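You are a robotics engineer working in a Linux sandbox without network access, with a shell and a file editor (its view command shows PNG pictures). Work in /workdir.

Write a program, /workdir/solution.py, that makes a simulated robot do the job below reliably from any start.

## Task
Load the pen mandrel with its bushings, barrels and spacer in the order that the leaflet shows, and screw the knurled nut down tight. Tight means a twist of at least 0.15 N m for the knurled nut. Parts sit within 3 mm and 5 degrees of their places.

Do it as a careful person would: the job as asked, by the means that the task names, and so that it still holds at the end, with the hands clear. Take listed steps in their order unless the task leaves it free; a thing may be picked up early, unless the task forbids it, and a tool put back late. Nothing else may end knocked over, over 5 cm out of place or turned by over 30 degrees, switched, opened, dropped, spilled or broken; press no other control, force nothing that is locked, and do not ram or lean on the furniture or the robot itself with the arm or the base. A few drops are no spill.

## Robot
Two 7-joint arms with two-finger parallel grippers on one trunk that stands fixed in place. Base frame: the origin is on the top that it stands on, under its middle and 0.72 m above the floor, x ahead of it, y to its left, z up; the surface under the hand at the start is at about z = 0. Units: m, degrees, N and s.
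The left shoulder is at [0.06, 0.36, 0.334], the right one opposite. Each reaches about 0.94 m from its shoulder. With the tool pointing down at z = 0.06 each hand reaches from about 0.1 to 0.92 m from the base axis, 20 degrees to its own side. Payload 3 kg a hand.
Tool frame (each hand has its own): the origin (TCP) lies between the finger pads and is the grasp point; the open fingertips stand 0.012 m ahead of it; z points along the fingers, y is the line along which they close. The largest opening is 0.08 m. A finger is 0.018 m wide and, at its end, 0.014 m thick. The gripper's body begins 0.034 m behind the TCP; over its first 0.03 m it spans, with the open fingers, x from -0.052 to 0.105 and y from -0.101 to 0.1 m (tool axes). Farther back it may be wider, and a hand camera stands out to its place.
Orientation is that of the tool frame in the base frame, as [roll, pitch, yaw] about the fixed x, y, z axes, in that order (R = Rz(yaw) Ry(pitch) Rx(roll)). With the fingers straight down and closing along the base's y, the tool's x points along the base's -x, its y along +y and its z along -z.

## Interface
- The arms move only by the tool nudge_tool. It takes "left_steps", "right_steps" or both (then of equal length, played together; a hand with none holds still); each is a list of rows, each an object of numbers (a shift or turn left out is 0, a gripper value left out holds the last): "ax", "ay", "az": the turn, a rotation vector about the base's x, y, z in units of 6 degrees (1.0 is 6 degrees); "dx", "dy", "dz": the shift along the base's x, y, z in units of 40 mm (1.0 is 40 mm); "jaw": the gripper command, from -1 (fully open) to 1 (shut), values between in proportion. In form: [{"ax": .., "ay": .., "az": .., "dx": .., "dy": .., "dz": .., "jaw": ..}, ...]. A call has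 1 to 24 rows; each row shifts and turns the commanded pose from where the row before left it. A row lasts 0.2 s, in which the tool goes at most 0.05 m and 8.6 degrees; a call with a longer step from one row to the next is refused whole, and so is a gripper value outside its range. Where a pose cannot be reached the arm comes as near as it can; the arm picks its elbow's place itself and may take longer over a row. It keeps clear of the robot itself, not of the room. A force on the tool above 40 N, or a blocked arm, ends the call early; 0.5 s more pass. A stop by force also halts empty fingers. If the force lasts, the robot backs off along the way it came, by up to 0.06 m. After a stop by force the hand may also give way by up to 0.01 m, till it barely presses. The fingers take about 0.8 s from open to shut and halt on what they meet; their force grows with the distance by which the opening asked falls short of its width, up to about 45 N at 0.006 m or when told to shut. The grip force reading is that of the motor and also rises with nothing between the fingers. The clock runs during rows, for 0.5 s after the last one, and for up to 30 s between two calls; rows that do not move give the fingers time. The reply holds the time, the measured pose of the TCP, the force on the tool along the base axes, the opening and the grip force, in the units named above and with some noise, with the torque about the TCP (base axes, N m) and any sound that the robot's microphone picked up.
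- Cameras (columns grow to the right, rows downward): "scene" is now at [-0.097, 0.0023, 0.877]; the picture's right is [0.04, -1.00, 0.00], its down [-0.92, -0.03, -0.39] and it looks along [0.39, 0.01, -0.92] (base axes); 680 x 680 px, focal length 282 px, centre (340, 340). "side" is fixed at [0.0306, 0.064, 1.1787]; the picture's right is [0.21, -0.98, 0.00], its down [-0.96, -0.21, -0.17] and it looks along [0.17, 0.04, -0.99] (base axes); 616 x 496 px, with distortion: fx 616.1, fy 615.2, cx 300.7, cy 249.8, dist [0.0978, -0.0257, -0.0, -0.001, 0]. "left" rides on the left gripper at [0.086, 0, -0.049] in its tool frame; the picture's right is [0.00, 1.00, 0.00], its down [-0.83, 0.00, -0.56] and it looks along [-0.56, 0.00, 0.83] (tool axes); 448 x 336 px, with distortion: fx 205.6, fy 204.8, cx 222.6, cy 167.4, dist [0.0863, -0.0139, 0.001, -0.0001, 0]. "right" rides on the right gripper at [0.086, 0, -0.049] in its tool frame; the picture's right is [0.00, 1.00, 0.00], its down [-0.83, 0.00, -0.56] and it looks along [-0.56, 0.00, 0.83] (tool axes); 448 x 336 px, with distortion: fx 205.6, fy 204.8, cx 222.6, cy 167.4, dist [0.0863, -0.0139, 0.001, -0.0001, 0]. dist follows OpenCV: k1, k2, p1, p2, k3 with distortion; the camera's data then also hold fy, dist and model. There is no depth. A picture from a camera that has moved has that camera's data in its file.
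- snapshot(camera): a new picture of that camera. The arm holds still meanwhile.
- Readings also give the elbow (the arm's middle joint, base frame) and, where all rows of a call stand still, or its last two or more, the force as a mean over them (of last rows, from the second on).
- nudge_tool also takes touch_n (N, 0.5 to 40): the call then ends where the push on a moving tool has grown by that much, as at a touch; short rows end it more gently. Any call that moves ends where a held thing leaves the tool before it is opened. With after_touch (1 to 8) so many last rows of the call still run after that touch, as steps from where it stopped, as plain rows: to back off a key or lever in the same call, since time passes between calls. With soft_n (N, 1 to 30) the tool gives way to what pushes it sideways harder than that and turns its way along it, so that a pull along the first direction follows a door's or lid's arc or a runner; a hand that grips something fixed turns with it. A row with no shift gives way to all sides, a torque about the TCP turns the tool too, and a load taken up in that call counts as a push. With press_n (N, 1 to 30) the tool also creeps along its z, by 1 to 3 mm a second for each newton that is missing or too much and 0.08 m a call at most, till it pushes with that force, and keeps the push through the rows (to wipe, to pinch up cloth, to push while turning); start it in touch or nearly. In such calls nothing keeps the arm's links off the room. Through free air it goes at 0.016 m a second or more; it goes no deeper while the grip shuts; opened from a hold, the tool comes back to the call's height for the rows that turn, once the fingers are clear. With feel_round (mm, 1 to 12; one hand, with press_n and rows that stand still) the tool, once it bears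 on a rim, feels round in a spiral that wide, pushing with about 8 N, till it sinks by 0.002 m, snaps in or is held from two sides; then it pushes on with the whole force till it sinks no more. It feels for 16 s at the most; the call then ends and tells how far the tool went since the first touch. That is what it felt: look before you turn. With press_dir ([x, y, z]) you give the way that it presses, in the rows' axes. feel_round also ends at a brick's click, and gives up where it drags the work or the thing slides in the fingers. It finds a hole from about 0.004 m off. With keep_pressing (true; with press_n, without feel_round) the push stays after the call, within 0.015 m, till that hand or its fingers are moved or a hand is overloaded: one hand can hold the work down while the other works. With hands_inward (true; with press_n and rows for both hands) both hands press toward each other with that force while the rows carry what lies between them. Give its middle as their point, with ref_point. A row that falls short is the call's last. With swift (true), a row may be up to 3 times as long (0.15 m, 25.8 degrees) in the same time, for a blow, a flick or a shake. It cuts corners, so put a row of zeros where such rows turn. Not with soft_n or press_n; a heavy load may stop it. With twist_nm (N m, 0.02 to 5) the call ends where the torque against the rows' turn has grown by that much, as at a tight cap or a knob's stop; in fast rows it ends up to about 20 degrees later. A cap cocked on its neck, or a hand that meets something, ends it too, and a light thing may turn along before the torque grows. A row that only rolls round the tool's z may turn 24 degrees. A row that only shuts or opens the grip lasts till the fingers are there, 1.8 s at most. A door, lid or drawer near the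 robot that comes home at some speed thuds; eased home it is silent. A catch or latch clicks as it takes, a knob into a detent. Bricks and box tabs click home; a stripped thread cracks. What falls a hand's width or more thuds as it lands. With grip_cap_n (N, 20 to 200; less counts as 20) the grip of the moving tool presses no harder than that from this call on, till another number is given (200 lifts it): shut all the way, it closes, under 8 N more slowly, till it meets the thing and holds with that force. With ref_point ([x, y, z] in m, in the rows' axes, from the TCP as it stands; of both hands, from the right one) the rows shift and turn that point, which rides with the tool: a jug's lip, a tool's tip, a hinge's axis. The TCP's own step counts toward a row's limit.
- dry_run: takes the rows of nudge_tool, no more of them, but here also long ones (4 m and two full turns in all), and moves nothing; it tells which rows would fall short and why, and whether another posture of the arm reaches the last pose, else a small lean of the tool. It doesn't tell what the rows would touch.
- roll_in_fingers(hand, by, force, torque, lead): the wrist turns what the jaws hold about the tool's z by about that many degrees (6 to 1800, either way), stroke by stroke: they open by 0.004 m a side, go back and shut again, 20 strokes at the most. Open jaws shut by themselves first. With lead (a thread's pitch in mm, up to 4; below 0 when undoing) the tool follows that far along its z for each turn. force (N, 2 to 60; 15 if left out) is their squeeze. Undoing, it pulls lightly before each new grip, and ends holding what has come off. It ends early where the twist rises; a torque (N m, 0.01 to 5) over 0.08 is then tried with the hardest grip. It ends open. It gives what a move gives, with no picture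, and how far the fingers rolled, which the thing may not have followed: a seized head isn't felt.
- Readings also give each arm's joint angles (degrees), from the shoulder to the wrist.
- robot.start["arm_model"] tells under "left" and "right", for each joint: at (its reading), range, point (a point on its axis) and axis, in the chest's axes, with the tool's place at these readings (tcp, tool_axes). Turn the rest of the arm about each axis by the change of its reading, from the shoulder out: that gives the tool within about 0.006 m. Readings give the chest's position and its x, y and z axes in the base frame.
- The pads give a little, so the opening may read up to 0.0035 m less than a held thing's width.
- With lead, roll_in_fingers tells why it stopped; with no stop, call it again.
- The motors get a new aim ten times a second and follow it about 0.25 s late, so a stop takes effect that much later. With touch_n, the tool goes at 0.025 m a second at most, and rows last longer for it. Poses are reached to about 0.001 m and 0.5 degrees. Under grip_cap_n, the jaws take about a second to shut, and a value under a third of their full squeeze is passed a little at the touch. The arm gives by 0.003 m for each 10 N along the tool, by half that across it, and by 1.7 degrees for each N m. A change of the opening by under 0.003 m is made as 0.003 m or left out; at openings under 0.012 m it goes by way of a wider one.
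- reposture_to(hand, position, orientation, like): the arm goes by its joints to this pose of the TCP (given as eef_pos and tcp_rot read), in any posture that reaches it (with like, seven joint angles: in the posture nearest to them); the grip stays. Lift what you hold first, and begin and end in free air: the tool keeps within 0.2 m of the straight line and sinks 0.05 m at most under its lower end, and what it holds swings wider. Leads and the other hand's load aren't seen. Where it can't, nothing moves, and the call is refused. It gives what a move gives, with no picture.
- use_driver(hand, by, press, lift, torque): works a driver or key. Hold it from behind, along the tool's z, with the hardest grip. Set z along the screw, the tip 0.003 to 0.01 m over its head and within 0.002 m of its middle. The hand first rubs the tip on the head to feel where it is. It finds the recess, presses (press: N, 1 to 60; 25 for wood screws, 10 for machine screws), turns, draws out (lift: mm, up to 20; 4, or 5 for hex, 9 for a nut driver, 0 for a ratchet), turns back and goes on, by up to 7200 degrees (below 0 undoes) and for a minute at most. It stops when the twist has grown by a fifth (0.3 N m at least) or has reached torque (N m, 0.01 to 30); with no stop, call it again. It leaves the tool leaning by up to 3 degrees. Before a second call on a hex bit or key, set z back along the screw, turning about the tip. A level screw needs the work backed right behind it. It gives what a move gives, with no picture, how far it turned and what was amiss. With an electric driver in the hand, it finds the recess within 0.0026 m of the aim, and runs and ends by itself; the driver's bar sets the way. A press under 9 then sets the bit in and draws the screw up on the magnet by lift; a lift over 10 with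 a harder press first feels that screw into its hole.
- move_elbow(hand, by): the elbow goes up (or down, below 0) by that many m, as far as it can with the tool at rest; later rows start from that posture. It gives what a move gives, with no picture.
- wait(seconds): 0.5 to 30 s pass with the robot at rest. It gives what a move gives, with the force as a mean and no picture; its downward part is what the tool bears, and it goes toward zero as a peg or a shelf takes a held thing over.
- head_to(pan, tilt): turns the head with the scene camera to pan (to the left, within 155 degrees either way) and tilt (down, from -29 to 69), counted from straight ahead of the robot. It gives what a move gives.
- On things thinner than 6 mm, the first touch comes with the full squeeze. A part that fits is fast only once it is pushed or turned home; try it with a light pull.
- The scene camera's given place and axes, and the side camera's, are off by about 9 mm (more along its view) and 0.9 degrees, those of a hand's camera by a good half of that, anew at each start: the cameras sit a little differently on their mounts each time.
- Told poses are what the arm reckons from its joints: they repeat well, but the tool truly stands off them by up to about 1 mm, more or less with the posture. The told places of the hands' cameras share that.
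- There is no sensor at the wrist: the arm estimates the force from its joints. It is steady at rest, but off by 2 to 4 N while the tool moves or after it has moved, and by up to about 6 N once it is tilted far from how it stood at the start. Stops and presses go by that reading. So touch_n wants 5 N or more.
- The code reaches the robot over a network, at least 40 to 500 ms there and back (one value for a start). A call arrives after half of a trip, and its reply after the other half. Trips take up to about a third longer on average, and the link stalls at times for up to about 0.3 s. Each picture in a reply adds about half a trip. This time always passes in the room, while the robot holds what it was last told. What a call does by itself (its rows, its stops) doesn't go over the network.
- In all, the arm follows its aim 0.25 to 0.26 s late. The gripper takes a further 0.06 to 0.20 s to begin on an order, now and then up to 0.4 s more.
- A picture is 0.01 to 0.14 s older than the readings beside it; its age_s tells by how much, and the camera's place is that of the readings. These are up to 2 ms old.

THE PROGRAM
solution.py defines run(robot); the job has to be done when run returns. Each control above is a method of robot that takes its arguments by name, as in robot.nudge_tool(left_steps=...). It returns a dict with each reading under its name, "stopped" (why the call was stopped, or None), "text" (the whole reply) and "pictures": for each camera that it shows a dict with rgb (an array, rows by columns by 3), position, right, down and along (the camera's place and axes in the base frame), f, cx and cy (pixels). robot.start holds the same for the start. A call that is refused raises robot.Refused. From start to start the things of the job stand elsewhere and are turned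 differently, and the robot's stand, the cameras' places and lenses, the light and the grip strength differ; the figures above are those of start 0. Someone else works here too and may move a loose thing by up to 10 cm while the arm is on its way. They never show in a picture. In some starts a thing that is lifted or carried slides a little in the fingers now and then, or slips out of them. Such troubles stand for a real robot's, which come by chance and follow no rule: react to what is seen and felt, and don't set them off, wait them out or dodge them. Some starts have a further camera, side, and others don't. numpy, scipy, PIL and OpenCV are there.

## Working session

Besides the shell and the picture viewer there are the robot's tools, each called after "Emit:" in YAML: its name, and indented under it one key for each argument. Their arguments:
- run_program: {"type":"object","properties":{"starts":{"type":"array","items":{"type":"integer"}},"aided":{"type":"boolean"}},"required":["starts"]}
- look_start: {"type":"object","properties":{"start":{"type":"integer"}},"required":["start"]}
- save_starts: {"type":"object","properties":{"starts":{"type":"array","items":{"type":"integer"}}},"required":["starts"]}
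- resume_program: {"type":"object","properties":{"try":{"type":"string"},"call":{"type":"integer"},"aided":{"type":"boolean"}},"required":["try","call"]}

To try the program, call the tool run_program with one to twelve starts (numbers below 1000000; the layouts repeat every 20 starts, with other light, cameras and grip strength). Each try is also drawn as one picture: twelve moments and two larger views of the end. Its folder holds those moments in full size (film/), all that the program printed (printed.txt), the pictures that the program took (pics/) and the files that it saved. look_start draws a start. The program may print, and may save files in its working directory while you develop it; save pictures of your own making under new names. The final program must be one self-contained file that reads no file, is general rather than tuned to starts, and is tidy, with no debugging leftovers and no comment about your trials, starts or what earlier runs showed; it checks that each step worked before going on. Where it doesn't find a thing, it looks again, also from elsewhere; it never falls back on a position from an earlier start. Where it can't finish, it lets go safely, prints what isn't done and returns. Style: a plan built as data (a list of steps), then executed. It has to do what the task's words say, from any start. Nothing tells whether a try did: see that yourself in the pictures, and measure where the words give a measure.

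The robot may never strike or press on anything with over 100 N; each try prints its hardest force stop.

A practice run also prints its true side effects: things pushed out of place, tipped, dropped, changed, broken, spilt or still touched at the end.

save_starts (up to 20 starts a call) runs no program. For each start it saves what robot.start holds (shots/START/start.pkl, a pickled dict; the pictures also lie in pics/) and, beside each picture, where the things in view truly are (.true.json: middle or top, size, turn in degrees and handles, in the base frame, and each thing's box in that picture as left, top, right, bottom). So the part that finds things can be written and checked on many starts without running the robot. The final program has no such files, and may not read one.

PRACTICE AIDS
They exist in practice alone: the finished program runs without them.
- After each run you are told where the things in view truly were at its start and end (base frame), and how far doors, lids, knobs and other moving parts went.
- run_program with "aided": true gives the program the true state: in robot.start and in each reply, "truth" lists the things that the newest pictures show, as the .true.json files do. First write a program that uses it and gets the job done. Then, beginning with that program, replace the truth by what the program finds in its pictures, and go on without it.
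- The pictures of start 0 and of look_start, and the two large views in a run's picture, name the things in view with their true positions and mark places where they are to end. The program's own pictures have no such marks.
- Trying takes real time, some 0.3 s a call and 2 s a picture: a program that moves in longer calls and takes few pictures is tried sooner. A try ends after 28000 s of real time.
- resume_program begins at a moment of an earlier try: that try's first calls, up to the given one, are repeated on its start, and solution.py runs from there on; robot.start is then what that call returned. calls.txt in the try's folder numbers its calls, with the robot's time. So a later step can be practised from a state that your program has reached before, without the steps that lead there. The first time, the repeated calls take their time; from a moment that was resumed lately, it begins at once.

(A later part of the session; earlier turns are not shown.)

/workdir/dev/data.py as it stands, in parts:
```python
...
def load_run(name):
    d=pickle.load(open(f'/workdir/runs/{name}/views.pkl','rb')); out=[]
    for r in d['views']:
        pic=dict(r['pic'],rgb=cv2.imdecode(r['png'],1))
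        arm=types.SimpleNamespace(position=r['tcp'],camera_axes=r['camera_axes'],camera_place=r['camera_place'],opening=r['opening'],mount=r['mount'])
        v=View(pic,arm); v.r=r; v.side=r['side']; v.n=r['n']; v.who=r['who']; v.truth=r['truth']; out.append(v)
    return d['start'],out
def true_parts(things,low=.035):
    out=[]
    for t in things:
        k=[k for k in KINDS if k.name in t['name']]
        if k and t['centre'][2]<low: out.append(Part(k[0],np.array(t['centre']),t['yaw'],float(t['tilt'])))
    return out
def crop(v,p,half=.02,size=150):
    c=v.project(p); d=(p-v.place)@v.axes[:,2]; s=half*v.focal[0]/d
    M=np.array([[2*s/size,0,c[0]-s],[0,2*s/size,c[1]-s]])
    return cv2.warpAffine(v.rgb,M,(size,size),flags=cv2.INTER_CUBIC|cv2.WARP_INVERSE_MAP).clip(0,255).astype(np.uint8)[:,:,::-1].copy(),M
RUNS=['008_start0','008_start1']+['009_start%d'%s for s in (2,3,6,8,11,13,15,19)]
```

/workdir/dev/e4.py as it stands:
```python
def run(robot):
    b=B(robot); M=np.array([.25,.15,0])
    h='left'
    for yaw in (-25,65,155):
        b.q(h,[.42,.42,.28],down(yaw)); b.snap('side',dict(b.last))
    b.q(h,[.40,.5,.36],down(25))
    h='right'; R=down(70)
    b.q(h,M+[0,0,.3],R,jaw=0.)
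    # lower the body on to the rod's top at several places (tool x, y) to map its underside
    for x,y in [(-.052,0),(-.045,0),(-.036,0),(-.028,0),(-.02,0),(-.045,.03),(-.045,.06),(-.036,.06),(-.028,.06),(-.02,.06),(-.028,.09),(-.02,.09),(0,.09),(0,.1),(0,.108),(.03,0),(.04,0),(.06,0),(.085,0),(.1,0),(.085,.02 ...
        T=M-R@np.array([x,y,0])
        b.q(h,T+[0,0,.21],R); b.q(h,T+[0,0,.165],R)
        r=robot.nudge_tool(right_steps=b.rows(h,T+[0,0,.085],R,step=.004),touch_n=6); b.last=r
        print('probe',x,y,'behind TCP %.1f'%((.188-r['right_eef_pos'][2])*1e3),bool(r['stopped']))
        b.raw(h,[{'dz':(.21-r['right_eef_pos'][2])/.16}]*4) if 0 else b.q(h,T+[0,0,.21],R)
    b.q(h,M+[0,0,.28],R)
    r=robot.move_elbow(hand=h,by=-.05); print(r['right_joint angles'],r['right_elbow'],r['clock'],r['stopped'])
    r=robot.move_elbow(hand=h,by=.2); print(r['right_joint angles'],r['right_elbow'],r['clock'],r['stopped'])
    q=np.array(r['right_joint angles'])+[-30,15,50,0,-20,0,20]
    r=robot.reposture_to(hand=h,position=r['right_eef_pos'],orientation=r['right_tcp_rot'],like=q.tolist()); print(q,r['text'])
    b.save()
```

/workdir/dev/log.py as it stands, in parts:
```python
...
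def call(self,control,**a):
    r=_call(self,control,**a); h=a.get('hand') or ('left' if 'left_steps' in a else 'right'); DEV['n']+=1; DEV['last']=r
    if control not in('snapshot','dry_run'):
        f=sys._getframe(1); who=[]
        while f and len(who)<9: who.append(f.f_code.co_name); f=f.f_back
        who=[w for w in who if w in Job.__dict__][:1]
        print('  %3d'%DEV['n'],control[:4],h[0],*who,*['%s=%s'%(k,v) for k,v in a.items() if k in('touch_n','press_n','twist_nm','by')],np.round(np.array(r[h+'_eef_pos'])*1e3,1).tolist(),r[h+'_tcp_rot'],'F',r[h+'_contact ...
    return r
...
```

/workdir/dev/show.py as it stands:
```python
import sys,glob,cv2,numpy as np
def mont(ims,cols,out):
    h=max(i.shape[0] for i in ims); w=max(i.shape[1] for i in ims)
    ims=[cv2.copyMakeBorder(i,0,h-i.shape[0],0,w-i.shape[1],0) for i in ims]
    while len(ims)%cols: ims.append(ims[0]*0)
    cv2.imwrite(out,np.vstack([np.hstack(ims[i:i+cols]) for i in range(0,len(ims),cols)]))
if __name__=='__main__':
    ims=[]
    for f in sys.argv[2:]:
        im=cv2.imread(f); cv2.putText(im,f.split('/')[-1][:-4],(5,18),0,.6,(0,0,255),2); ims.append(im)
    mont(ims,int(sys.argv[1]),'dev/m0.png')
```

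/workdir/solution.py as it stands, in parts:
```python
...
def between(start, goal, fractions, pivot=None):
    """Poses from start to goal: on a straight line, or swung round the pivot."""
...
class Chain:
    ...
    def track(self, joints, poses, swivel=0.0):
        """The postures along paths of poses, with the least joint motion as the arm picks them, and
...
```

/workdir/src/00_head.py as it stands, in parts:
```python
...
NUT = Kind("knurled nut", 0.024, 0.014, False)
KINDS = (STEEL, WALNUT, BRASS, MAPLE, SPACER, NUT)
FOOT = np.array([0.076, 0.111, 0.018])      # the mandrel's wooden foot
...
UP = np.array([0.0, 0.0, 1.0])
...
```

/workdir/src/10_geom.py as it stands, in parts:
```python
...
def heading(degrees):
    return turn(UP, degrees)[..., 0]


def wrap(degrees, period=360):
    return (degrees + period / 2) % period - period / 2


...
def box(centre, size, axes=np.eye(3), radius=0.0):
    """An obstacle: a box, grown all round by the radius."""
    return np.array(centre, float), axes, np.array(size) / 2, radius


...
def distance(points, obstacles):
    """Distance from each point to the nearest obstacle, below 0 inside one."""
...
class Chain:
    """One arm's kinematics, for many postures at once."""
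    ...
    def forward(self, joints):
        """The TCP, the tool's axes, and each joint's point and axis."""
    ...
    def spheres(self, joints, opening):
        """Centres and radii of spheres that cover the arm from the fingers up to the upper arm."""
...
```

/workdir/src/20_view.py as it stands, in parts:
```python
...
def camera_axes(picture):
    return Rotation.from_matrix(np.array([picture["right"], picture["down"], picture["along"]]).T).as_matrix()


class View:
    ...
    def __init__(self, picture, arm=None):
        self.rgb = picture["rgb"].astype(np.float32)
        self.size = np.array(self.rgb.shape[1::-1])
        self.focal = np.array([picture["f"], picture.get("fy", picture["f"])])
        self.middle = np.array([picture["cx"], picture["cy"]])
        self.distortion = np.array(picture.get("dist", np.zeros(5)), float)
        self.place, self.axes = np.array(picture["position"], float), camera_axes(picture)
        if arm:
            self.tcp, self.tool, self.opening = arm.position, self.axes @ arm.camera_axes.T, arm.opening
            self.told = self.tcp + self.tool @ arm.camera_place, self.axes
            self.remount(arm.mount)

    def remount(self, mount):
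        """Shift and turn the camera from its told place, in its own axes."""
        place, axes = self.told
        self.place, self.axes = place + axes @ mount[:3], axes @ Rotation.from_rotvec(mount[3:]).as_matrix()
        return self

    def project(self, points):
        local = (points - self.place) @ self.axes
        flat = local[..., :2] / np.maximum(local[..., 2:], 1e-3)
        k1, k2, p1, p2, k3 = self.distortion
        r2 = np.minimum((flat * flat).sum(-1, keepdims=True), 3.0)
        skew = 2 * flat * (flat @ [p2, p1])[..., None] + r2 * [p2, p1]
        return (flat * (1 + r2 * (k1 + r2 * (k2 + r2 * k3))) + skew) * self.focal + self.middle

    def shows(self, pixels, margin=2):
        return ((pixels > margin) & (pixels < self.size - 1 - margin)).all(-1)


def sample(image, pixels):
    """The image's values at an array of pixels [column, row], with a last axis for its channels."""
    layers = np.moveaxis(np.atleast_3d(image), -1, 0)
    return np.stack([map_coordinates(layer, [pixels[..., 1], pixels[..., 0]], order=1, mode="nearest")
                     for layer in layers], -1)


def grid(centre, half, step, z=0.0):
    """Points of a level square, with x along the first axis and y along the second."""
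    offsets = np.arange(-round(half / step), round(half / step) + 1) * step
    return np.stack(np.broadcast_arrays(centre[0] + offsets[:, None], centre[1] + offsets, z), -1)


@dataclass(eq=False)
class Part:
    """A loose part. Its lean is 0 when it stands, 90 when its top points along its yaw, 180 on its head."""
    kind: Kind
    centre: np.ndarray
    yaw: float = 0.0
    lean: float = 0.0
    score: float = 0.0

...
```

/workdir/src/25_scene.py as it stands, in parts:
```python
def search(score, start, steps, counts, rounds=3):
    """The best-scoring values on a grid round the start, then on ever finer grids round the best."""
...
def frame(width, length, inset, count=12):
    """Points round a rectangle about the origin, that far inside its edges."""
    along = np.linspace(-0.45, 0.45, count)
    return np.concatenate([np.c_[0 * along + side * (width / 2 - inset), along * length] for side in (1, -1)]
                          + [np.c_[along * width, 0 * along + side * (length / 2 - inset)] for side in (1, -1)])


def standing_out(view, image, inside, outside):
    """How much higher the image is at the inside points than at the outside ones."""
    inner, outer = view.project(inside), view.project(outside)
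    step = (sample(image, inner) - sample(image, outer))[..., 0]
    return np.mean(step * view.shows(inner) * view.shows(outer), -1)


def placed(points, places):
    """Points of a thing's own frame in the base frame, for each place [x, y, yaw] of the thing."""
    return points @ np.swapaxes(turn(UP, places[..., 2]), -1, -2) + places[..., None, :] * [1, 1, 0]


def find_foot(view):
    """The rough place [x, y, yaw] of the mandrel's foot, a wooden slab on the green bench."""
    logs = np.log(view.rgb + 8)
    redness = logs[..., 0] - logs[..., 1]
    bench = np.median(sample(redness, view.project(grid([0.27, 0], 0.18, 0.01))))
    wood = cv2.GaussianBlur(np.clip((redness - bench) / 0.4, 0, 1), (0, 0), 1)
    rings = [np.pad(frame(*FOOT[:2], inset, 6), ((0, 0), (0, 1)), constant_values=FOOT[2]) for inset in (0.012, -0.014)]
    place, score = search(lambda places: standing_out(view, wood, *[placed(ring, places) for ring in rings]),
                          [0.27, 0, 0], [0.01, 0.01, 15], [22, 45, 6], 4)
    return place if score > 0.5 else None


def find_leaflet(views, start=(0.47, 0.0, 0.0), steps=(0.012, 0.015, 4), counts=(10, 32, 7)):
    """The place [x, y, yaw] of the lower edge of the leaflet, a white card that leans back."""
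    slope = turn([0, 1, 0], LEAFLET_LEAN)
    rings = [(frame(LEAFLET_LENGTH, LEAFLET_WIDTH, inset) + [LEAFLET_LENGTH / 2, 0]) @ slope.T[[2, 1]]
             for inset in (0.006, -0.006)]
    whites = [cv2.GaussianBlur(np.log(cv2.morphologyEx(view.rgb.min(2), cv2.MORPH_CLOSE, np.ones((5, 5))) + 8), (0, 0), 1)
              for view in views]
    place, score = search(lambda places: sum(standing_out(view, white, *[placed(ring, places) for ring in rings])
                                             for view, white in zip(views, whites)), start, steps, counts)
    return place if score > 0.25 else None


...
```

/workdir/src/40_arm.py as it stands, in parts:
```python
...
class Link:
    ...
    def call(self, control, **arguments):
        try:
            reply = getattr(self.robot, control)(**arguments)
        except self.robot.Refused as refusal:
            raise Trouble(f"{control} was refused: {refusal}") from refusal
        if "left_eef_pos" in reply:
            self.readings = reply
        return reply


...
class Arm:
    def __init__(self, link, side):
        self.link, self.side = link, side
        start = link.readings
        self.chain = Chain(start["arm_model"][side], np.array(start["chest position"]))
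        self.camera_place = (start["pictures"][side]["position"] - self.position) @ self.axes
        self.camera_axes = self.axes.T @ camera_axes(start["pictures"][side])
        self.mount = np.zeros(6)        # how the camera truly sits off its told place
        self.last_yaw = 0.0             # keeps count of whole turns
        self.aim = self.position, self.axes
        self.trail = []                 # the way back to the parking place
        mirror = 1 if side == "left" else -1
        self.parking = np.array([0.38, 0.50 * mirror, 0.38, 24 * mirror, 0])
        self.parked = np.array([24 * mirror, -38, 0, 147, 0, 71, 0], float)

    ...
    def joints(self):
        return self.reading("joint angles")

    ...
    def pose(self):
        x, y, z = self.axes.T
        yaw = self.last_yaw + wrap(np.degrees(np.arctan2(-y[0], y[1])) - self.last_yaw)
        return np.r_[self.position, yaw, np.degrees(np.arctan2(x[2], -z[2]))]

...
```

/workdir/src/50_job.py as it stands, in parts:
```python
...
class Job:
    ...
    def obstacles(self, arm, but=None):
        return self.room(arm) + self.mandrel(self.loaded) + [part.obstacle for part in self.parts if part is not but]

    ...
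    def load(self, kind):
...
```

View /workdir/dev/m0.png

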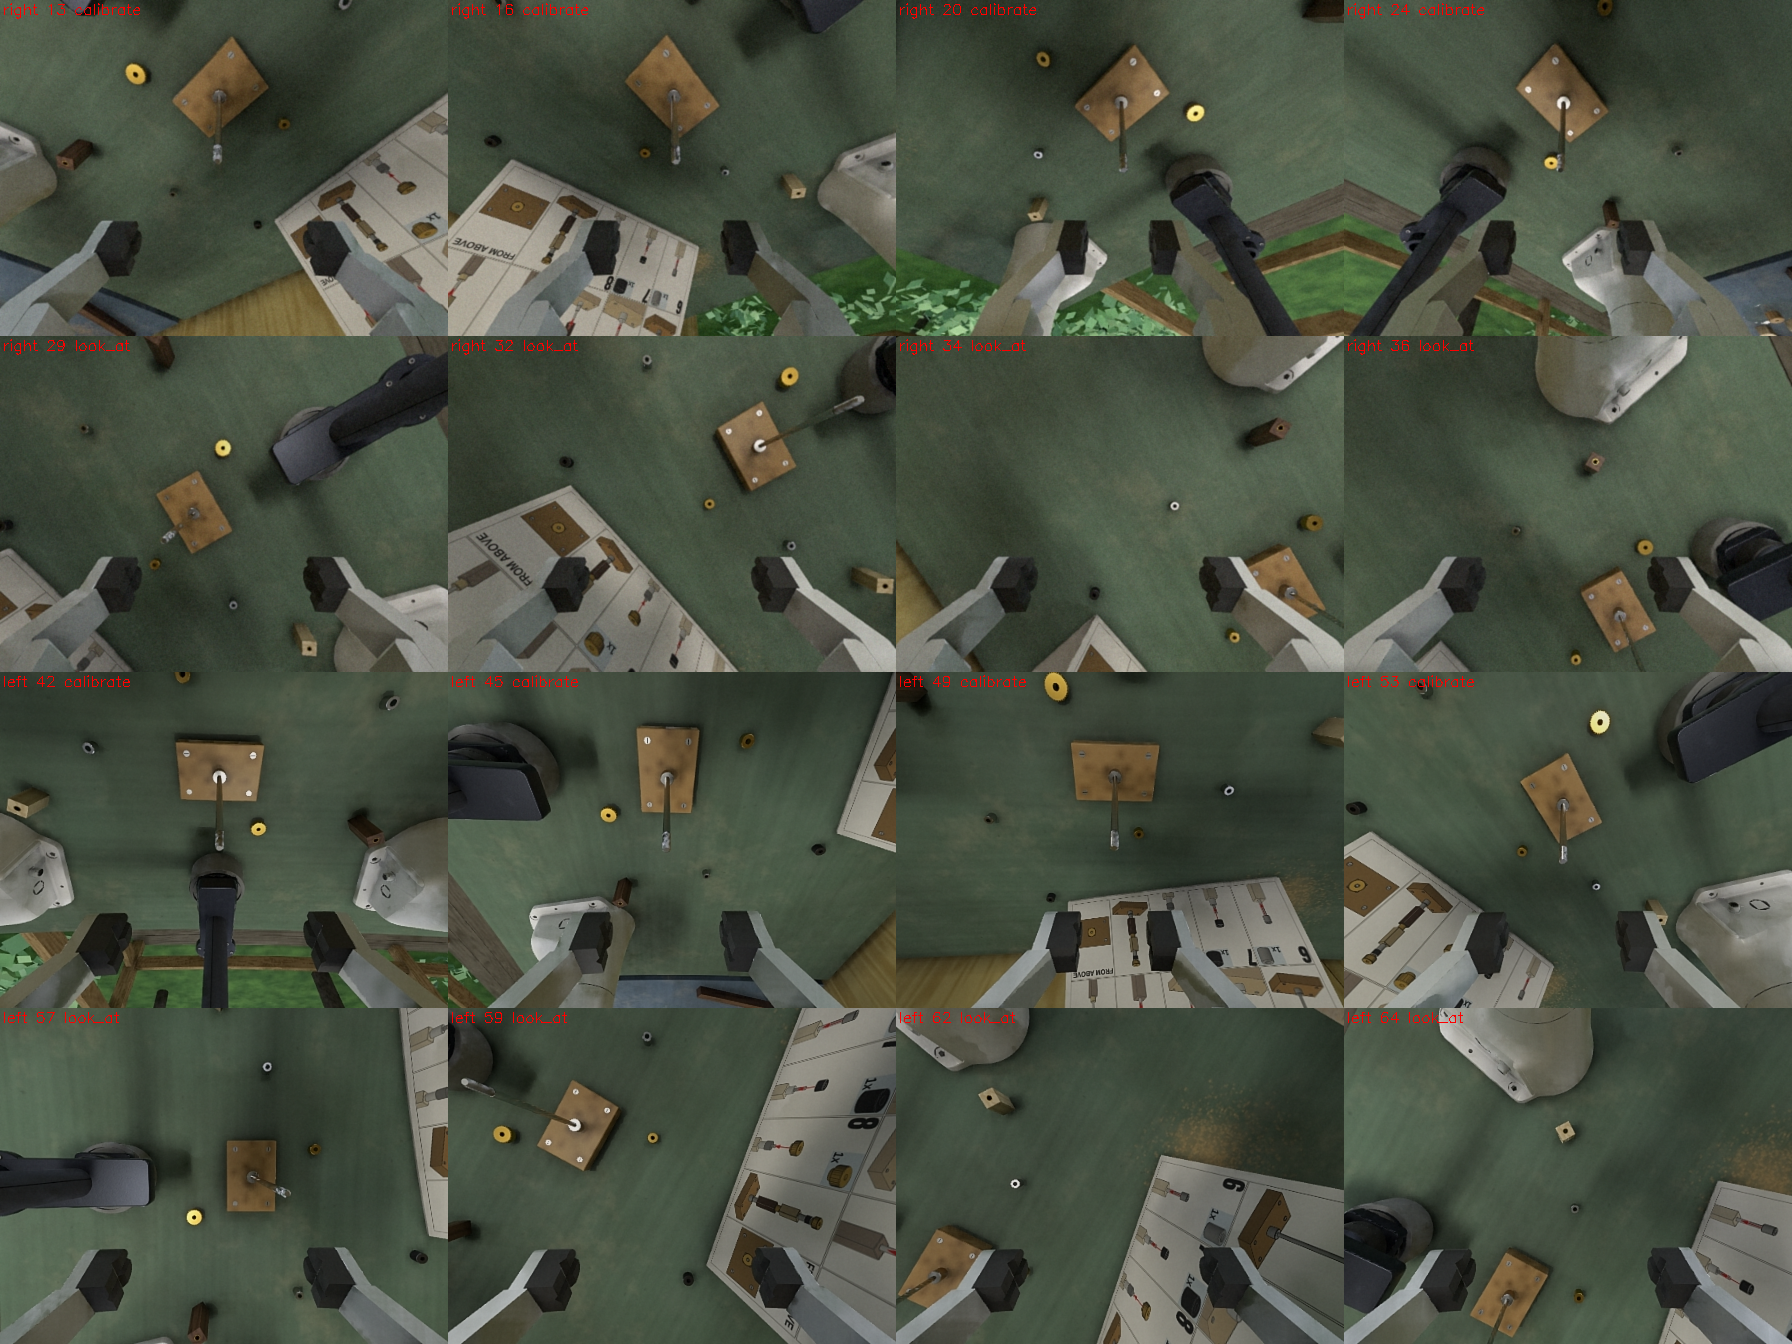

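```bash
cd /workdir; cat > src/27_calib.py <<'EOF'


# ------------------------------------------------------------------------------------------
# Calibration: where a hand's camera sits, from its finger pads and the mandrel's foot
# ------------------------------------------------------------------------------------------

PAD_FRONT, PAD_TOP, PAD_TIP = 0.0088, -0.00805, 0.0078      # a pad's faces, in the tool frame
PAD_FRONT_WIDTH, PAD_TOP_WIDTH = 0.0095, 0.0080


def pad_edges(view):
    """The edges between the dark pads and the light fingers, as pairs of end points."""
    front, top = view.opening / 2 + PAD_FRONT_WIDTH, view.opening / 2 + PAD_TOP_WIDTH
    edges = np.array([[[PAD_FRONT, front, 0.006], [PAD_FRONT, front, -0.004]],
                      [[0.006, top, PAD_TOP], [-0.006, top, PAD_TOP]]])
    return view.tcp + np.concatenate([edges[:, ::-1], edges * [1, -1, 1]]) @ view.tool.T


def foot_edges(place, size):
    """The upper edges of the foot, as pairs of end points."""
    corners = placed(np.array([[1, 1, 2], [-1, 1, 2], [-1, -1, 2], [1, -1, 2]]) * size / 2, place)
    following = np.roll(corners, -1, 0)
    return np.stack([0.92 * corners + 0.08 * following, 0.08 * corners + 0.92 * following], 1)


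def along_edges(view, edges):
    """Pixels along each edge, and the way to its right in the picture."""
    fractions = np.linspace(0, 1, 10)[:, None]
    pixels = view.project(edges[..., :1, :] * (1 - fractions) + edges[..., 1:, :] * fractions)
    onward = np.gradient(pixels, axis=-2)
    return pixels, onward[..., ::-1] * [-1, 1] / (np.linalg.norm(onward, axis=-1, keepdims=True) + 1e-9)


def snap(view, image, edges, reach):
    """Where the image falls most steeply across each edge: pixels, their normals and the drop there."""
    pixels, normals = along_edges(view, edges)
    offsets = np.arange(-reach, reach + 0.01, 0.1)
    profiles = sample(image, pixels[..., None, :] + offsets[:, None] * normals[..., None, :])[..., 0]
    slopes = -10 * gaussian_filter1d(uniform_filter1d(profiles, 3, 1, mode="nearest"), 6, order=1, mode="nearest")
    best = offsets[slopes.argmax(-1)]
    return pixels + best[..., None] * normals, normals, slopes.max(-1) * view.shows(pixels) * (np.abs(best) < reach - 0.3)


def fit_camera(views, foot):
    """The mount of the camera that took these views, the foot's place, and the misfit in pixels."""
    def pads_stand_out(shifts):
        total = 0
        for view in views:
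            pixels, normals = along_edges(view, pad_edges(view) - (shifts @ view.axes.T)[:, None, None])
            sides = [sample(view.darkness, pixels + step * normals) for step in (-8, -2.5, 2.5)]
            total = total + np.minimum(np.minimum(sides[0], sides[1]) - sides[2], 0.8).mean((1, 2, 3))
        return total

    def misses(values):
        result = [values[3:6] * 60, (values[9:] - FOOT) * 500]
        for view, (pads, sides) in zip(views, found):
            view.remount(values[:6])
            for edges, (pixels, normals, weights) in ((pad_edges(view), pads), (foot_edges(values[6:9], values[9:]), sides)):
                result.append((np.sum((along_edges(view, edges)[0] - pixels) * normals, -1) * weights).ravel())
        return np.concatenate(result)

    for view in views:
        view.remount(np.zeros(6))
    mount = np.r_[search(pads_stand_out, np.zeros(3), [0.002] * 3, [8] * 3)[0], 0, 0, 0]
    places = [find_foot(view.remount(mount), foot, [0.005, 0.005, 6], [12, 12, 3]) for view in views]
    if sum(place is not None for place in places) < 3:
        return None
    views, places = zip(*[(view, place) for view, place in zip(views, places) if place is not None])
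    values = np.r_[mount, np.median(places, axis=0), FOOT]
    for reach in (5, 3, 2, 2):
        found = []
        for view in views:
            view.remount(values[:6])
            edges = foot_edges(values[6:9], values[9:])
            outline = np.cross(edges[:, 1] - edges[:, 0], view.place - edges[:, 0])[:, 2] > 0
            *pads, pad_drop = snap(view, view.darkness, pad_edges(view), reach)
            *sides, side_drop = snap(view, view.redness, edges, reach)
            found.append([(*pads, 0.4 * (pad_drop > 0.1)), (*sides, (side_drop > 0.05) & outline[:, None] & view.sees(edges).all(1)[:, None])])
        fit = least_squares(misses, values, loss="soft_l1", f_scale=0.3, x_scale=np.r_[[1e-3] * 8, 0.3, [1e-3] * 3])
        values = fit.x
    return values[:6], values[6:9], np.median(np.abs(fit.fun[fit.fun != 0])), values[9:]
EOF
python - <<'EOF'
import re
p='/workdir/src/20_view.py'; s=open(p).read()
s=s.replace('''        self.size = np.array(self.rgb.shape[1::-1])
''','''        self.logs = np.log(self.rgb + 8)
        self.redness, self.darkness = self.logs[..., 0] - self.logs[..., 1], -self.logs.mean(2)
        self.size = np.array(self.rgb.shape[1::-1])
''')
s=s.replace('''        self.place, self.axes = np.array(picture["position"], float), camera_axes(picture)
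        if arm:
''','''        self.place, self.axes = np.array(picture["position"], float), camera_axes(picture)
        self.opening = None
        if arm:
''')
s=s.replace('''        return ((pixels > margin) & (pixels < self.size - 1 - margin)).all(-1)
''','''        return ((pixels > margin) & (pixels < self.size - 1 - margin)).all(-1)

    def sees(self, points):
        """Which points lie in the picture and are not hidden by the camera's own hand."""
        shown = self.shows(self.project(points))
        if self.opening is None:
            return shown
        return shown & ~hidden(self.place, points, [
            box(self.tcp + self.tool @ [0, side * (self.opening / 2 + out), z], size, self.tool)
            for side in (1, -1) for out, z, size in FINGER_BOXES])


FINGER_BOXES = [(0.006, 0.0, [0.021, 0.015, 0.022]), (0.012, -0.014, [0.022, 0.019, 0.016]), (0.016, -0.035, [0.024, 0.026, 0.030])]


def hidden(eye, points, obstacles):
    """Which points have an obstacle, taken as a box, between them and the eye."""
    blocked = np.zeros(np.shape(points)[:-1], bool)
    for centre, axes, half, radius in obstacles:
        origin, ray = (eye - centre) @ axes, (points - eye) @ axes + 1e-12
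        near, far = (-np.copysign(half + radius, ray) - origin) / ray, (np.copysign(half + radius, ray) - origin) / ray
        blocked |= np.maximum(near.max(-1), 0) < np.minimum(far.min(-1), 1)
    return blocked
''')
open(p,'w').write(s)
p='/workdir/src/25_scene.py'; s=open(p).read()
a=s.index('def find_foot'); b=s.index('def find_leaflet')
s=s[:a]+'''def find_foot(view, start=(0.27, 0.0, 0.0), steps=(0.01, 0.01, 15), counts=(22, 45, 6)):
    """The rough place [x, y, yaw] of the mandrel's foot, a wooden slab on the green bench."""
    bench = grid(start, 0.18, 0.01)
    bench = np.median(sample(view.redness, view.project(bench[view.sees(bench)])))
    wood = cv2.GaussianBlur(np.clip((view.redness - bench) / 0.4, 0, 1), (0, 0), 1)
    rings = [np.pad(frame(*FOOT[:2], inset * steps[0], 6), ((0, 0), (0, 1)), constant_values=FOOT[2]) for inset in (1.2, -1.4)]
    place, score = search(lambda places: standing_out(view, wood, *[placed(ring, places) for ring in rings]),
                          start, steps, counts, 4)
    return place if score > 0.5 else None


'''+s[b:]
open(p,'w').write(s)
EOF
cat > dev/c1.py <<'EOF'
from data import *
rng=np.random.default_rng(0); out={}
for run in RUNS:
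    st,V=load_run(run); n=max(i for i,v in enumerate(V[:17]) if v.who=='calibrate')+5
    foot=V[-1].r['foot']
    for side in('left','right'):
        W=[v for v in V[:n] if v.side==side]; t=time.time()
        r=fit_camera(W,foot+np.r_[rng.uniform(-.03,.03,2),rng.uniform(-8,8)])
        if r is None: print(run,side,None); continue
        out[run,side]=r[0]
        print(run,side,len(W),'mount',(r[0][:3]*1e3).round(1),np.degrees(r[0][3:]).round(2),'foot',((r[1]-foot)*[1e3,1e3,1]).round(2),'res %.2f'%r[2],(r[3]*1e3).round(1),'%.1fs'%(time.time()-t))
pickle.dump(out,open('dev/mounts.pkl','wb'))
EOF
python dev/c1.py
```

```text
008_start0 left 7 mount [ 1.9 -1.4  8.2] [-0.08  0.38 -0.16] foot [ 0.64 -0.24 -0.11] res 0.08 [ 77.1 112.1  22.3] 1.0s
008_start0 right 8 mount [-0.3  5.8  7.3] [-0.55  0.05 -0.03] foot [ 0.73  0.42 -0.04] res 0.04 [ 76.3 110.6  25.7] 1.0s
008_start1 left 7 mount [-2.5 -0.1 -6.3] [ 0.17 -0.03  0.03] foot [-0.24  0.08 -0.47] res 0.09 [ 78.2 113.7  20.4] 0.9s
008_start1 right 8 mount [ 2.2 -6.5 -0.3] [ 0.03 -0.24  0.42] foot [-0.92  0.71  0.18] res 0.08 [ 77.  111.8  22.3] 1.1s
009_start2 left 8 mount [ -2.3   3.3 -10.9] [ 0.61  0.11 -0.32] foot [ 0.25  0.12 -0.06] res 0.08 [ 78.1 112.7  21.6] 1.1s
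009_start2 right None
009_start3 left 8 mount [1.  2.  0.9] [0.17 0.88 0.18] foot [-0.16 -0.35 -0.17] res 0.08 [ 77.6 112.1  21.6] 1.1s
009_start3 right 8 mount [ 1.1 10.1 -3.4] [-0.4   0.07  0.01] foot [-0.18 -0.14 -0.04] res 0.08 [ 78.  112.8  21.5] 1.1s
009_start6 left 8 mount [-3.   3.1 -1.5] [ 0.45  0.06 -0.31] foot [ 0.26 -0.72 -0.11] res 0.08 [ 77.6 112.6  21.8] 1.1s
009_start6 right 5 mount [3.5 1.9 7. ] [0.18 0.27 0.49] foot [0.01 0.81 0.08] res 0.08 [ 78.9 111.4  19.8] 0.6s
009_start8 left 8 mount [-2.1  3.8 -5.5] [ 0.24  0.45 -0.27] foot [-0.34  0.15  0.08] res 0.08 [ 77.6 112.4  21.6] 1.1s
009_start8 right 5 mount [ 1.2  1.7 11.1] [0.08 0.1  0.46] foot [-1.3   0.17 -0.03] res 0.04 [ 78.9 111.1  20.3] 0.6s
009_start11 left 8 mount [-3.6  1.2 -4.1] [ 0.25 -0.12  0.41] foot [0.31 0.2  0.02] res 0.04 [ 78.1 112.9  21.3] 1.1s
009_start11 right 5 mount [ 0.8  6.7 -1.5] [ 0.02 -0.09 -0.27] foot [ 0.55  0.39 -0.41] res 0.04 [ 78.7 111.1  18.4] 0.6s
009_start13 left 8 mount [4.3 4.6 0.1] [ 0.32  0.44 -0.95] foot [ 0.47 -0.09  0.07] res 0.08 [ 78.2 112.9  22.4] 1.1s
009_start13 right 5 mount [ 5.7 -0.4 -5.3] [ 0.37 -0.23  0.25] foot [-0.26 -0.19  0.01] res 0.04 [ 79.1 111.2  20.7] 0.6s
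009_start15 left 8 mount [-1.  -1.6 -6.4] [0.73 0.6  0.01] foot [ 0.74  0.09 -0.15] res 0.08 [ 77.9 112.5  20.6] 1.1s
009_start15 right 8 mount [0.7 0.4 0.2] [0.01 0.18 0.14] foot [ 0.31  0.3  -0.12] res 0.08 [ 77.  112.   22.6] 1.0s
009_start19 left 8 mount [-1.3 -0.1 -4.7] [ 0.01  0.14 -0.05] foot [ 0.12 -0.44 -0.04] res 0.10 [ 77.2 112.1  21.9] 1.0s
009_start19 right 5 mount [ 2.7 -0.5  7.8] [ 0.26 -0.14  0.06] foot [0.59 0.38 0.04] res 0.04 [ 77.5 111.1  23. ] 0.6s
```

```bash
cd /workdir; grep -n -m1 -A14 "plan right calibrate" runs/009_start2/printed.txt | cut -c1-200; cat > dev/sim.py <<'EOF'
from data import *
class FakeRobot:
    class Refused(Exception): pass
    def __init__(s,n): s.start=pickle.load(open(f'/workdir/shots/{n}/start.pkl','rb'))
def put(job,arm,joints):
    tcp,tool,_,_=arm.chain.forward(np.array(joints,float)); r=dict(job.link.readings)
    r[arm.side+'_eef_pos']=tcp; r[arm.side+'_tcp_rot']=Rotation.from_matrix(tool).as_euler('xyz',degrees=True); r[arm.side+'_joint angles']=joints
    job.link.readings=r; arm.last_yaw=joints[0]+joints[2]-joints[6]; arm.last_yaw=arm.pose[3]
EOF
cat > dev/t4.py <<'EOF'
from sim import *
st,V=load_run('009_start2'); job=Job(FakeRobot(2))
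v=[v for v in V if v.side=='right'][0]; print(v.r['joints'],v.r['foot'],v.r['leaflet'])
job.foot,job.leaflet=v.r['foot'],v.r['leaflet']
for a in job.arms: put(job,a,v.r['joints'][a.side])
arm=job.arms[1]; print(arm.pose)
c,r=arm.chain.spheres(arm.joints,.08)
for i,o in enumerate(job.obstacles(arm)):
    g=distance(c,[o])-r
    if g.min()<.03: print(i,o[0],g.argmin(),g.min())
EOF
python dev/t4.py
```

```text
38:      plan right calibrate 42 None 0.0s
39-      plan right calibrate 42 None 0.0s
40-      plan right calibrate 42 None 0.0s
41-      plan right calibrate 42 ([0.25, 0.15, 0.255, 249.581, 10.0], 'gap 4 merit -35') 0.1s
42-      plan left go_back 1 ([0.38, 0.5, 0.38, 24.0, 0.0], 'gap 98 merit -0') 0.0s
43-   36 nudg l go_back [379.6, 500.1, 379.4] [-179.9, 0.1, -155.7] F [0.2, 1.8, -1.9] Tz -0.22 w 0.08 t 59.4 
44-   37 repo l go_back [379.7, 499.9, 379.8] [180.0, 0.0, -155.9] F [1.0, 1.8, -0.6] Tz -0.28 w 0.08 t 60.7 
45-   38 nudg r go [455.3, -153.3, 311.7] [-180.0, -5.5, -53.4] F [2.0, -0.1, -0.4] Tz 0.08 w 0.08 t 65.9 
46-   39 nudg r go [249.8, 150.3, 256.2] [179.7, -10.0, 69.7] F [1.3, -1.1, 1.6] Tz 0.09 w 0.08 t 70.3 
47-   40 repo r go [249.9, 150.2, 255.3] [179.7, -10.0, 69.6] F [2.3, -1.1, -0.4] Tz 0.12 w 0.08 t 71.6 
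48-   41 nudg r calibrate [249.9, 150.2, 255.2] [179.7, -10.0, 69.6] F [2.2, -1.0, -0.3] Tz 0.12 w 0.05 t 72.8 
49-   43 nudg r scan [249.9, 150.2, 255.2] [179.7, -10.0, 69.6] F [2.2, -1.0, -0.2] Tz 0.12 w 0.08 t 74.2 
50-      plan right look_at 68 ([0.164, 0.02, 0.255, 60.0, 30.0], 'gap 108 merit -0') 0.3s
51-   44 nudg r go [179.0, 44.8, 255.5] [180.0, -25.9, -79.4] F [2.5, 0.4, 0.4] Tz -0.09 w 0.08 t 79.7 
52-   45 nudg r go [164.0, 19.8, 254.9] [-179.8, -29.9, -120.4] F [1.4, 1.2, -2.3] Tz 0.09 w 0.08 t 81.7 
{'left': array([-12.9, -38.5,  -9.1, 146.9,  -5.9,  71.3,   6. ]), 'right': array([  47.1,    0.9,   22.5,  132.8,   -1. ,   36.4, -179.3])} [0.25 0.15 0.  ] [0.472 0.074 4.   ]
[  0.25    0.15    0.255 249.599   9.975]
```

```bash
cd /workdir; grep -n "other.chain.body" runs/009_start2/solution.py; cat >> dev/t4.py <<'EOF'
put(job,arm,arm.parked); put(job,job.arms[0],job.arms[0].parked)
facing=69.6
for side in (-110,-20,70,160):
    hov=np.array([[.25,.15,.255,facing+side,0]])
    across,spare=arm.chain.track(arm.joints,between(arm.pose,hov,np.linspace(0,1,19)[1:],arm.chain.shoulder))
    c,r=arm.chain.spheres(across[:,0],.08); print(side,spare.min(),across[-1])
    for i,o in enumerate(job.obstacles(arm)):
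        g=distance(c,[o])-r
        if g.min()<.02: print('  ',i,o[0],np.unravel_index(g.argmin(),g.shape),g.min())
EOF
python dev/t4.py
```

```text
653:                + other.chain.body(other.parked if other.trail else other.joints) + [leaflet_obstacle(self.leaflet)])
{'left': array([-12.9, -38.5,  -9.1, 146.9,  -5.9,  71.3,   6. ]), 'right': array([  47.1,    0.9,   22.5,  132.8,   -1. ,   36.4, -179.3])} [0.25 0.15 0.  ] [0.472 0.074 4.   ]
[  0.25    0.15    0.255 249.599   9.975]
-110 -0.388132387474883 [[  4.556  11.25   66.547 124.617 -13.208  51.609 119.388]]
   4 [0.72 0.   0.59] (np.int64(7), np.int64(35)) 0.013017299886254545
   31 [0.378 0.218 0.452] (np.int64(16), np.int64(31)) -0.05158137397503624
-20 27.306939892584666 [[ 19.693   7.195  50.687 124.801  -7.186  50.851  25.109]]
   4 [0.72 0.   0.59] (np.int64(7), np.int64(35)) 0.01301804351457491
   31 [0.378 0.218 0.452] (np.int64(16), np.int64(35)) -0.03260693492338831
70 27.304280904866005 [[ 32.919   5.734  37.165 124.858  -4.483  50.656 -66.809]]
   4 [0.72 0.   0.59] (np.int64(7), np.int64(35)) 0.013016203938790875
   31 [0.378 0.218 0.452] (np.int64(16), np.int64(32)) -0.035823919494936386
160 27.303078329299694 [[  45.248    5.015   24.636  124.901   -2.71    50.572 -158.077]]
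   4 [0.72 0.   0.59] (np.int64(7), np.int64(35)) 0.013012640595979556
   31 [0.378 0.218 0.452] (np.int64(16), np.int64(35)) -0.03260808234558434
```

```bash
cd /workdir; sed -i 's/self.parked = np.array(\[24 \* mirror, -38/self.parked = np.array([-24, -38/' src/40_arm.py; cat > dev/t5.py <<'EOF'
from sim import *
res=[]
for run in RUNS:
    st,V=load_run(run)
    ch={s:Chain(st['arm_model'][s],np.array(st['chest position'])) for s in('left','right')}
    def pose(v):
        x,y,z=v.tool.T; return np.r_[v.tcp,np.degrees(np.arctan2(-y[0],y[1])),np.degrees(np.arctan2(x[2],-z[2]))]
    for a,b in zip(V,V[1:]):
        if a.side==b.side and a.who==b.who=='pick' and b.n-a.n==2:
            pa,pb=pose(a),pose(b); pb[3]=pa[3]+wrap(pb[3]-pa[3]); ja,jb=a.r['joints'][a.side],b.r['joints'][a.side]
            q,_=ch[a.side].track(ja,between(pa,pb,np.linspace(0,1,8)[1:]))
            res.append((abs(q[-1]-jb).max(),run,a.n,ja,jb,q[-1]))
res.sort(key=lambda r:-r[0]); print(len(res),np.percentile([r[0] for r in res],[50,75,90]))
for r in res[:12]: print('%.0f'%r[0],r[1],r[2],r[3].round(0),'->',r[4].round(0),'pred',r[5].round(0))
print(ch['left'].limits.T, ch['left'].points, ch['left'].axes, ch['left'].at)
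EOF
python dev/t5.py
```

```text
58 [0.604 1.076 2.016]
176 009_start13 117 [ 84. -79. -56. 167. -55.  87. -37.] -> [ -31.  -46.   85.  172.   78.   48. -131.] pred [ 88. -67. -91. 172. -87.  67. -31.]
120 008_start1 58 [123. -21. -79. 168. -54.  26.   5.] -> [ 78.   8. -11. 169.  29.   3. -52.] pred [ 173.  -16. -131.  164.  -66.   13.   16.]
46 008_start1 56 [122. -75. -61. 161. -58.  85.  15.] -> [123. -21. -79. 168. -54.  26.   5.] pred [128. -67. -93. 164. -86.  67.  21.]
11 009_start3 97 [ 80.  19.   0. 125.  35.  33. -97.] -> [ 69.  27.  14. 124.  30.  25. -95.] pred [  79.   27.    3.  123.   39.   28. -101.]
2 008_start1 104 [ 79.   5. -30. 146.   5.  30.  15.] -> [ 79.  15. -27. 145.  18.  23.   6.] pred [ 76.  14. -25. 145.  16.  23.   7.]
2 009_start15 63 [ 54.   9.   2. 119.  32.  63.  58.] -> [ 59.  24.   4. 123.  41.  46.  49.] pred [ 56.  24.   6. 123.  40.  46.  50.]
2 008_start1 102 [ 79. -11. -30. 142.  -8.  48.  25.] -> [ 79.   5. -30. 146.   5.  30.  15.] pred [ 81.   5. -31. 146.   5.  30.  15.]
2 009_start2 201 [ 45.   8.  16. 151.  -6.  22.   6.] -> [ 50.  18.   9. 149. -12.  13.  11.] pred [ 49.  18.  11. 149. -14.  13.  12.]
2 009_start15 88 [ 70.  13.   4. 113.  -1.  54. -53.] -> [ 72.  23.   2. 117.  -1.  40. -53.] pred [ 70.  23.   3. 117.  -2.  40. -52.]
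2 009_start2 226 [ 75. -35. -10. 164.  -8.  52.  -9.] -> [ 76.  -6. -12. 170.  -5.  17. -11.] pred [ 78.  -6. -14. 169.  -5.  17. -11.]
1 009_start2 58 [  73.    1.  -12.  129.    1.   50. -110.] -> [  73.   19.  -12.  132.    8.   29. -116.] pred [  71.   19.  -10.  133.    7.   29. -115.]
1 008_start0 105 [-20. -10.  68. 135.  12.  50. -10.] -> [ -4.  24.  50. 137. -36.  32.  25.] pred [ -5.  25.  51. 137. -37.  33.  25.]
[[-164.  -99. -164.    6. -164.  -33. -209.]
 [ 164.   99.  164.  174.  164.  179.  119.]] [[ 0.06   0.36   0.334]
 [ 0.06   0.36   0.334]
 [-0.085  0.354  0.615]
 [-0.011  0.36   0.653]
 [ 0.379  0.387  0.625]
 [ 0.379  0.387  0.625]
 [ 0.467  0.392  0.518]] [[ 0.     0.    -1.   ]
 [-0.038  0.999  0.   ]
 [ 0.458  0.017 -0.889]
 [-0.069  0.997 -0.016]
 [-0.958 -0.062  0.279]
 [-0.065  0.998 -0.001]
 [-0.001  0.001  1.   ]] [ -2.16 -27.27  -2.03 133.46  -0.9   73.73  -3.7 ]
```

```bash
cd /workdir; cat > dev/t6.py <<'EOF'
from sim import *
st,V=load_run('009_start8'); job=Job(FakeRobot(8)); v=V[-2]
job.foot,job.leaflet=v.r['foot'],v.r['leaflet']
for a in job.arms: put(job,a,v.r['joints'][a.side])
arm=job.arms[1]; arm.chain=Chain(st['arm_model']['right'],np.array(st['chest position'])); arm.last_yaw=70
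q,_=arm.chain.track(arm.joints,between(np.array([.2385,.2356,.05,70,-10]),np.array([.2394,.2389,.0163,70,-10]),np.linspace(0,1,5)))
c,r=arm.chain.spheres(q[-1],.025); tcp,tool,pts,ax=arm.chain.forward(q[-1]); print(q[-1],tcp,pts[5:],ax[4:])
for i,o in enumerate(job.obstacles(arm)):
    g=distance(c,[o])-r
    if g.min()<.04: print(i,o[0],g.argmin(),len(r),c[g.argmin()],r[g.argmin()],g.min())
top=np.array([.25,.15,.188]); print('rod top in tool',(top-tcp)@tool,'wrist in tool',(pts[5]-tcp)@tool, 'axis6',ax[5]@tool,'axis5',ax[4]@tool)
EOF
python dev/t6.py
```

```text
[ 87.443  41.823 -12.042 113.895  23.583  16.252 -13.081] [0.239 0.239 0.016] [[0.18  0.133 0.205]
 [0.233 0.223 0.115]] [[ 0.208  0.387 -0.898]
 [-0.839  0.543  0.039]
 [ 0.059  0.163 -0.985]]
33 [0.25  0.15  0.009] 4 48 [0.262 0.229 0.028] 0.012 0.013184157222455799
34 [0.25  0.15  0.013] 28 48 [0.204 0.143 0.065] 0.02 0.032549569481003654
35 [0.25  0.15  0.092] 34 48 [0.23  0.212 0.179] 0.048 0.013246936695838124
rod top in tool [ 0.049 -0.04  -0.183] wrist in tool [ 0.086  0.02  -0.207] axis6 [-0.226  0.974 -0.   ] axis5 [-0.273 -0.063  0.96 ]
```

```bash
cd /workdir; cat > dev/v3.py <<'EOF'
from data import *
M=pickle.load(open('dev/mounts.pkl','rb')); l=[]
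for run in RUNS:
    st,V=load_run(run)
    for v in V:
        if (run,v.side) in M: v.remount(M[run,v.side])
        for p in true_parts(v.truth,1):
            d=p.centre-v.place; el=np.degrees(np.arctan2(-d[2],np.hypot(*d[:2])))
            if p.kind is NUT and v.sees(p.centre): l.append((np.linalg.norm(d)/np.cos(np.radians(el))**2,el,run,v,p))
l.sort(key=lambda a:a[0]); ims=[]
for _,el,run,v,p in l[:10]:
    im,A=crop(v,p.centre,.02,300); cv2.putText(im,run[9:]+':%d el %.0f'%(v.n,el),(2,14),0,.5,(0,0,255),1)
    im=(np.clip(im/255.*1.6,0,1)**.7*255).astype(np.uint8)
    for z in (-.007,.007):
        q=(v.project(p.centre+heading(np.arange(0,360,20))*.012+z*UP)-A[:,2])/A[0,0]
        for u in q: cv2.circle(im,tuple(np.int32(u)),1,(255,255,0),-1)
    ims.append(im)
mont(ims,5,'dev/m0.png')
EOF
python dev/v3.py
```

```text
(no output)
```

View /workdir/dev/m0.png

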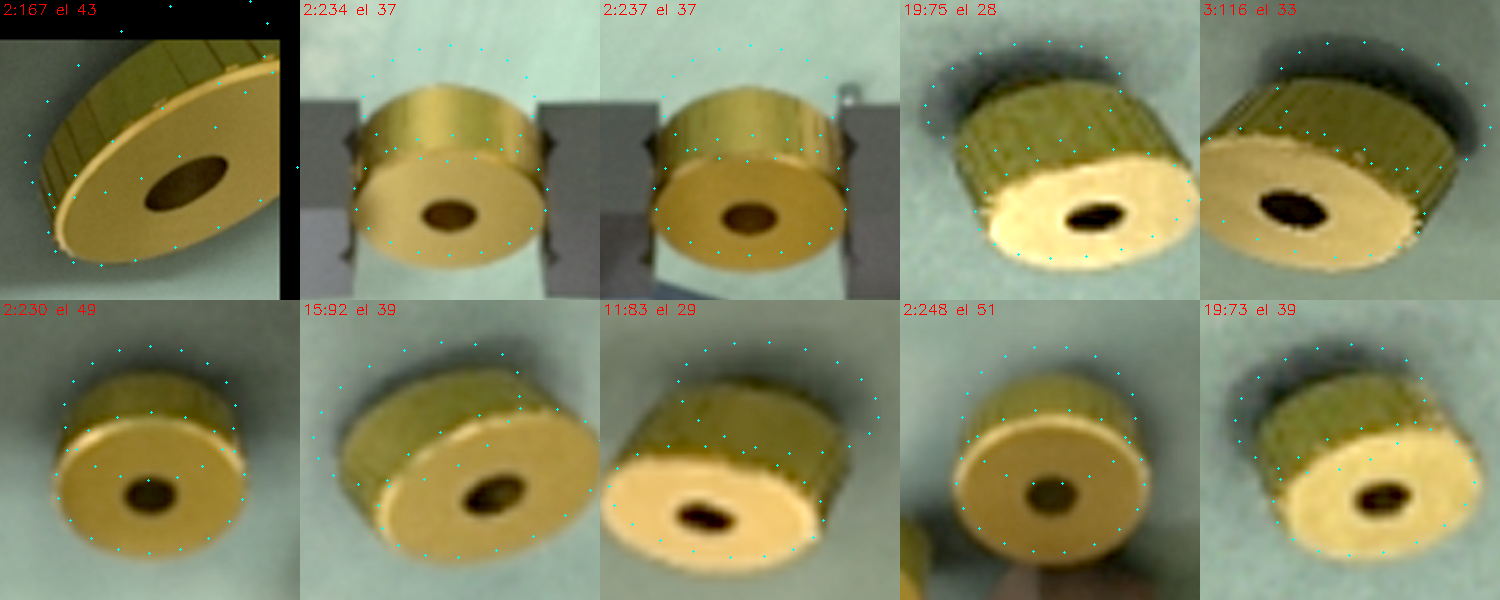

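```bash
cd /workdir; cat > dev/v4.py <<'EOF'
from data import *
M=pickle.load(open('dev/mounts.pkl','rb')); ims=[]; stats={k:[] for k in KINDS}
for ri,run in enumerate(RUNS):
    st,V=load_run(run)
    for i,v in enumerate(V):
        if (run,v.side) not in M: continue
        v.remount(M[run,v.side]); g=grid([.27,0],.25,.01); g=g[v.sees(g)]
        if len(g)<20: continue
        b=np.median(sample(v.logs,v.project(g)),0); d=v.logs-b
        if i==13 and ri in (0,2,4,7,8,9):
            r=cv2.GaussianBlur(d[...,0]-d[...,1],(0,0),.8); ims.append(cv2.applyColorMap(np.uint8(np.clip((r+.1)/.6,0,1)*255),cv2.COLORMAP_TURBO))
        for p in true_parts(v.truth):
            if p.lean>5 or not v.sees(p.centre): continue
            P=p.centre+UP*p.kind.height/2+heading(np.arange(0,360,30))*(p.kind.width/2+.0035)/2
            c=np.median(sample(d,v.project(P)),0); stats[p.kind].append([c[0]-c[1],c[1]-c[2],c.mean()])
for k,s in stats.items(): print(k.name[:12].ljust(12),len(s),*[n+str(np.percentile(np.array(s)[:,i],[3,25,50,75,97]).round(2)) for i,n in enumerate(('red','yel','lum'))])
mont(ims,3,'dev/m0.png')
EOF
python dev/v4.py
```

```text
steel bushin 520 red[0.06 0.11 0.12 0.14 0.18] yel[-0.2  -0.15 -0.09 -0.02  0.07] lum[-0.38 -0.18  0.05  0.42  0.87]
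long walnut  244 red[0.29 0.35 0.38 0.41 0.45] yel[-0.06  0.    0.05  0.1   0.22] lum[-0.85 -0.38 -0.23 -0.14  0.07]
brass bushin 267 red[0.16 0.29 0.31 0.34 0.38] yel[0.08 0.39 0.47 0.56 0.77] lum[-0.51 -0.24  0.02  0.31  0.86]
short maple  210 red[0.2  0.23 0.24 0.25 0.27] yel[0.   0.04 0.05 0.07 0.12] lum[0.19 0.46 0.53 0.58 0.73]
spacer       274 red[0.08 0.11 0.13 0.14 0.18] yel[-0.17 -0.14 -0.12 -0.08 -0.01] lum[-0.98 -0.78 -0.65 -0.41 -0.09]
knurled nut  278 red[0.17 0.31 0.34 0.37 0.43] yel[0.02 0.53 0.58 0.68 0.95] lum[-0.59 -0.25  0.15  0.4   0.96]
```

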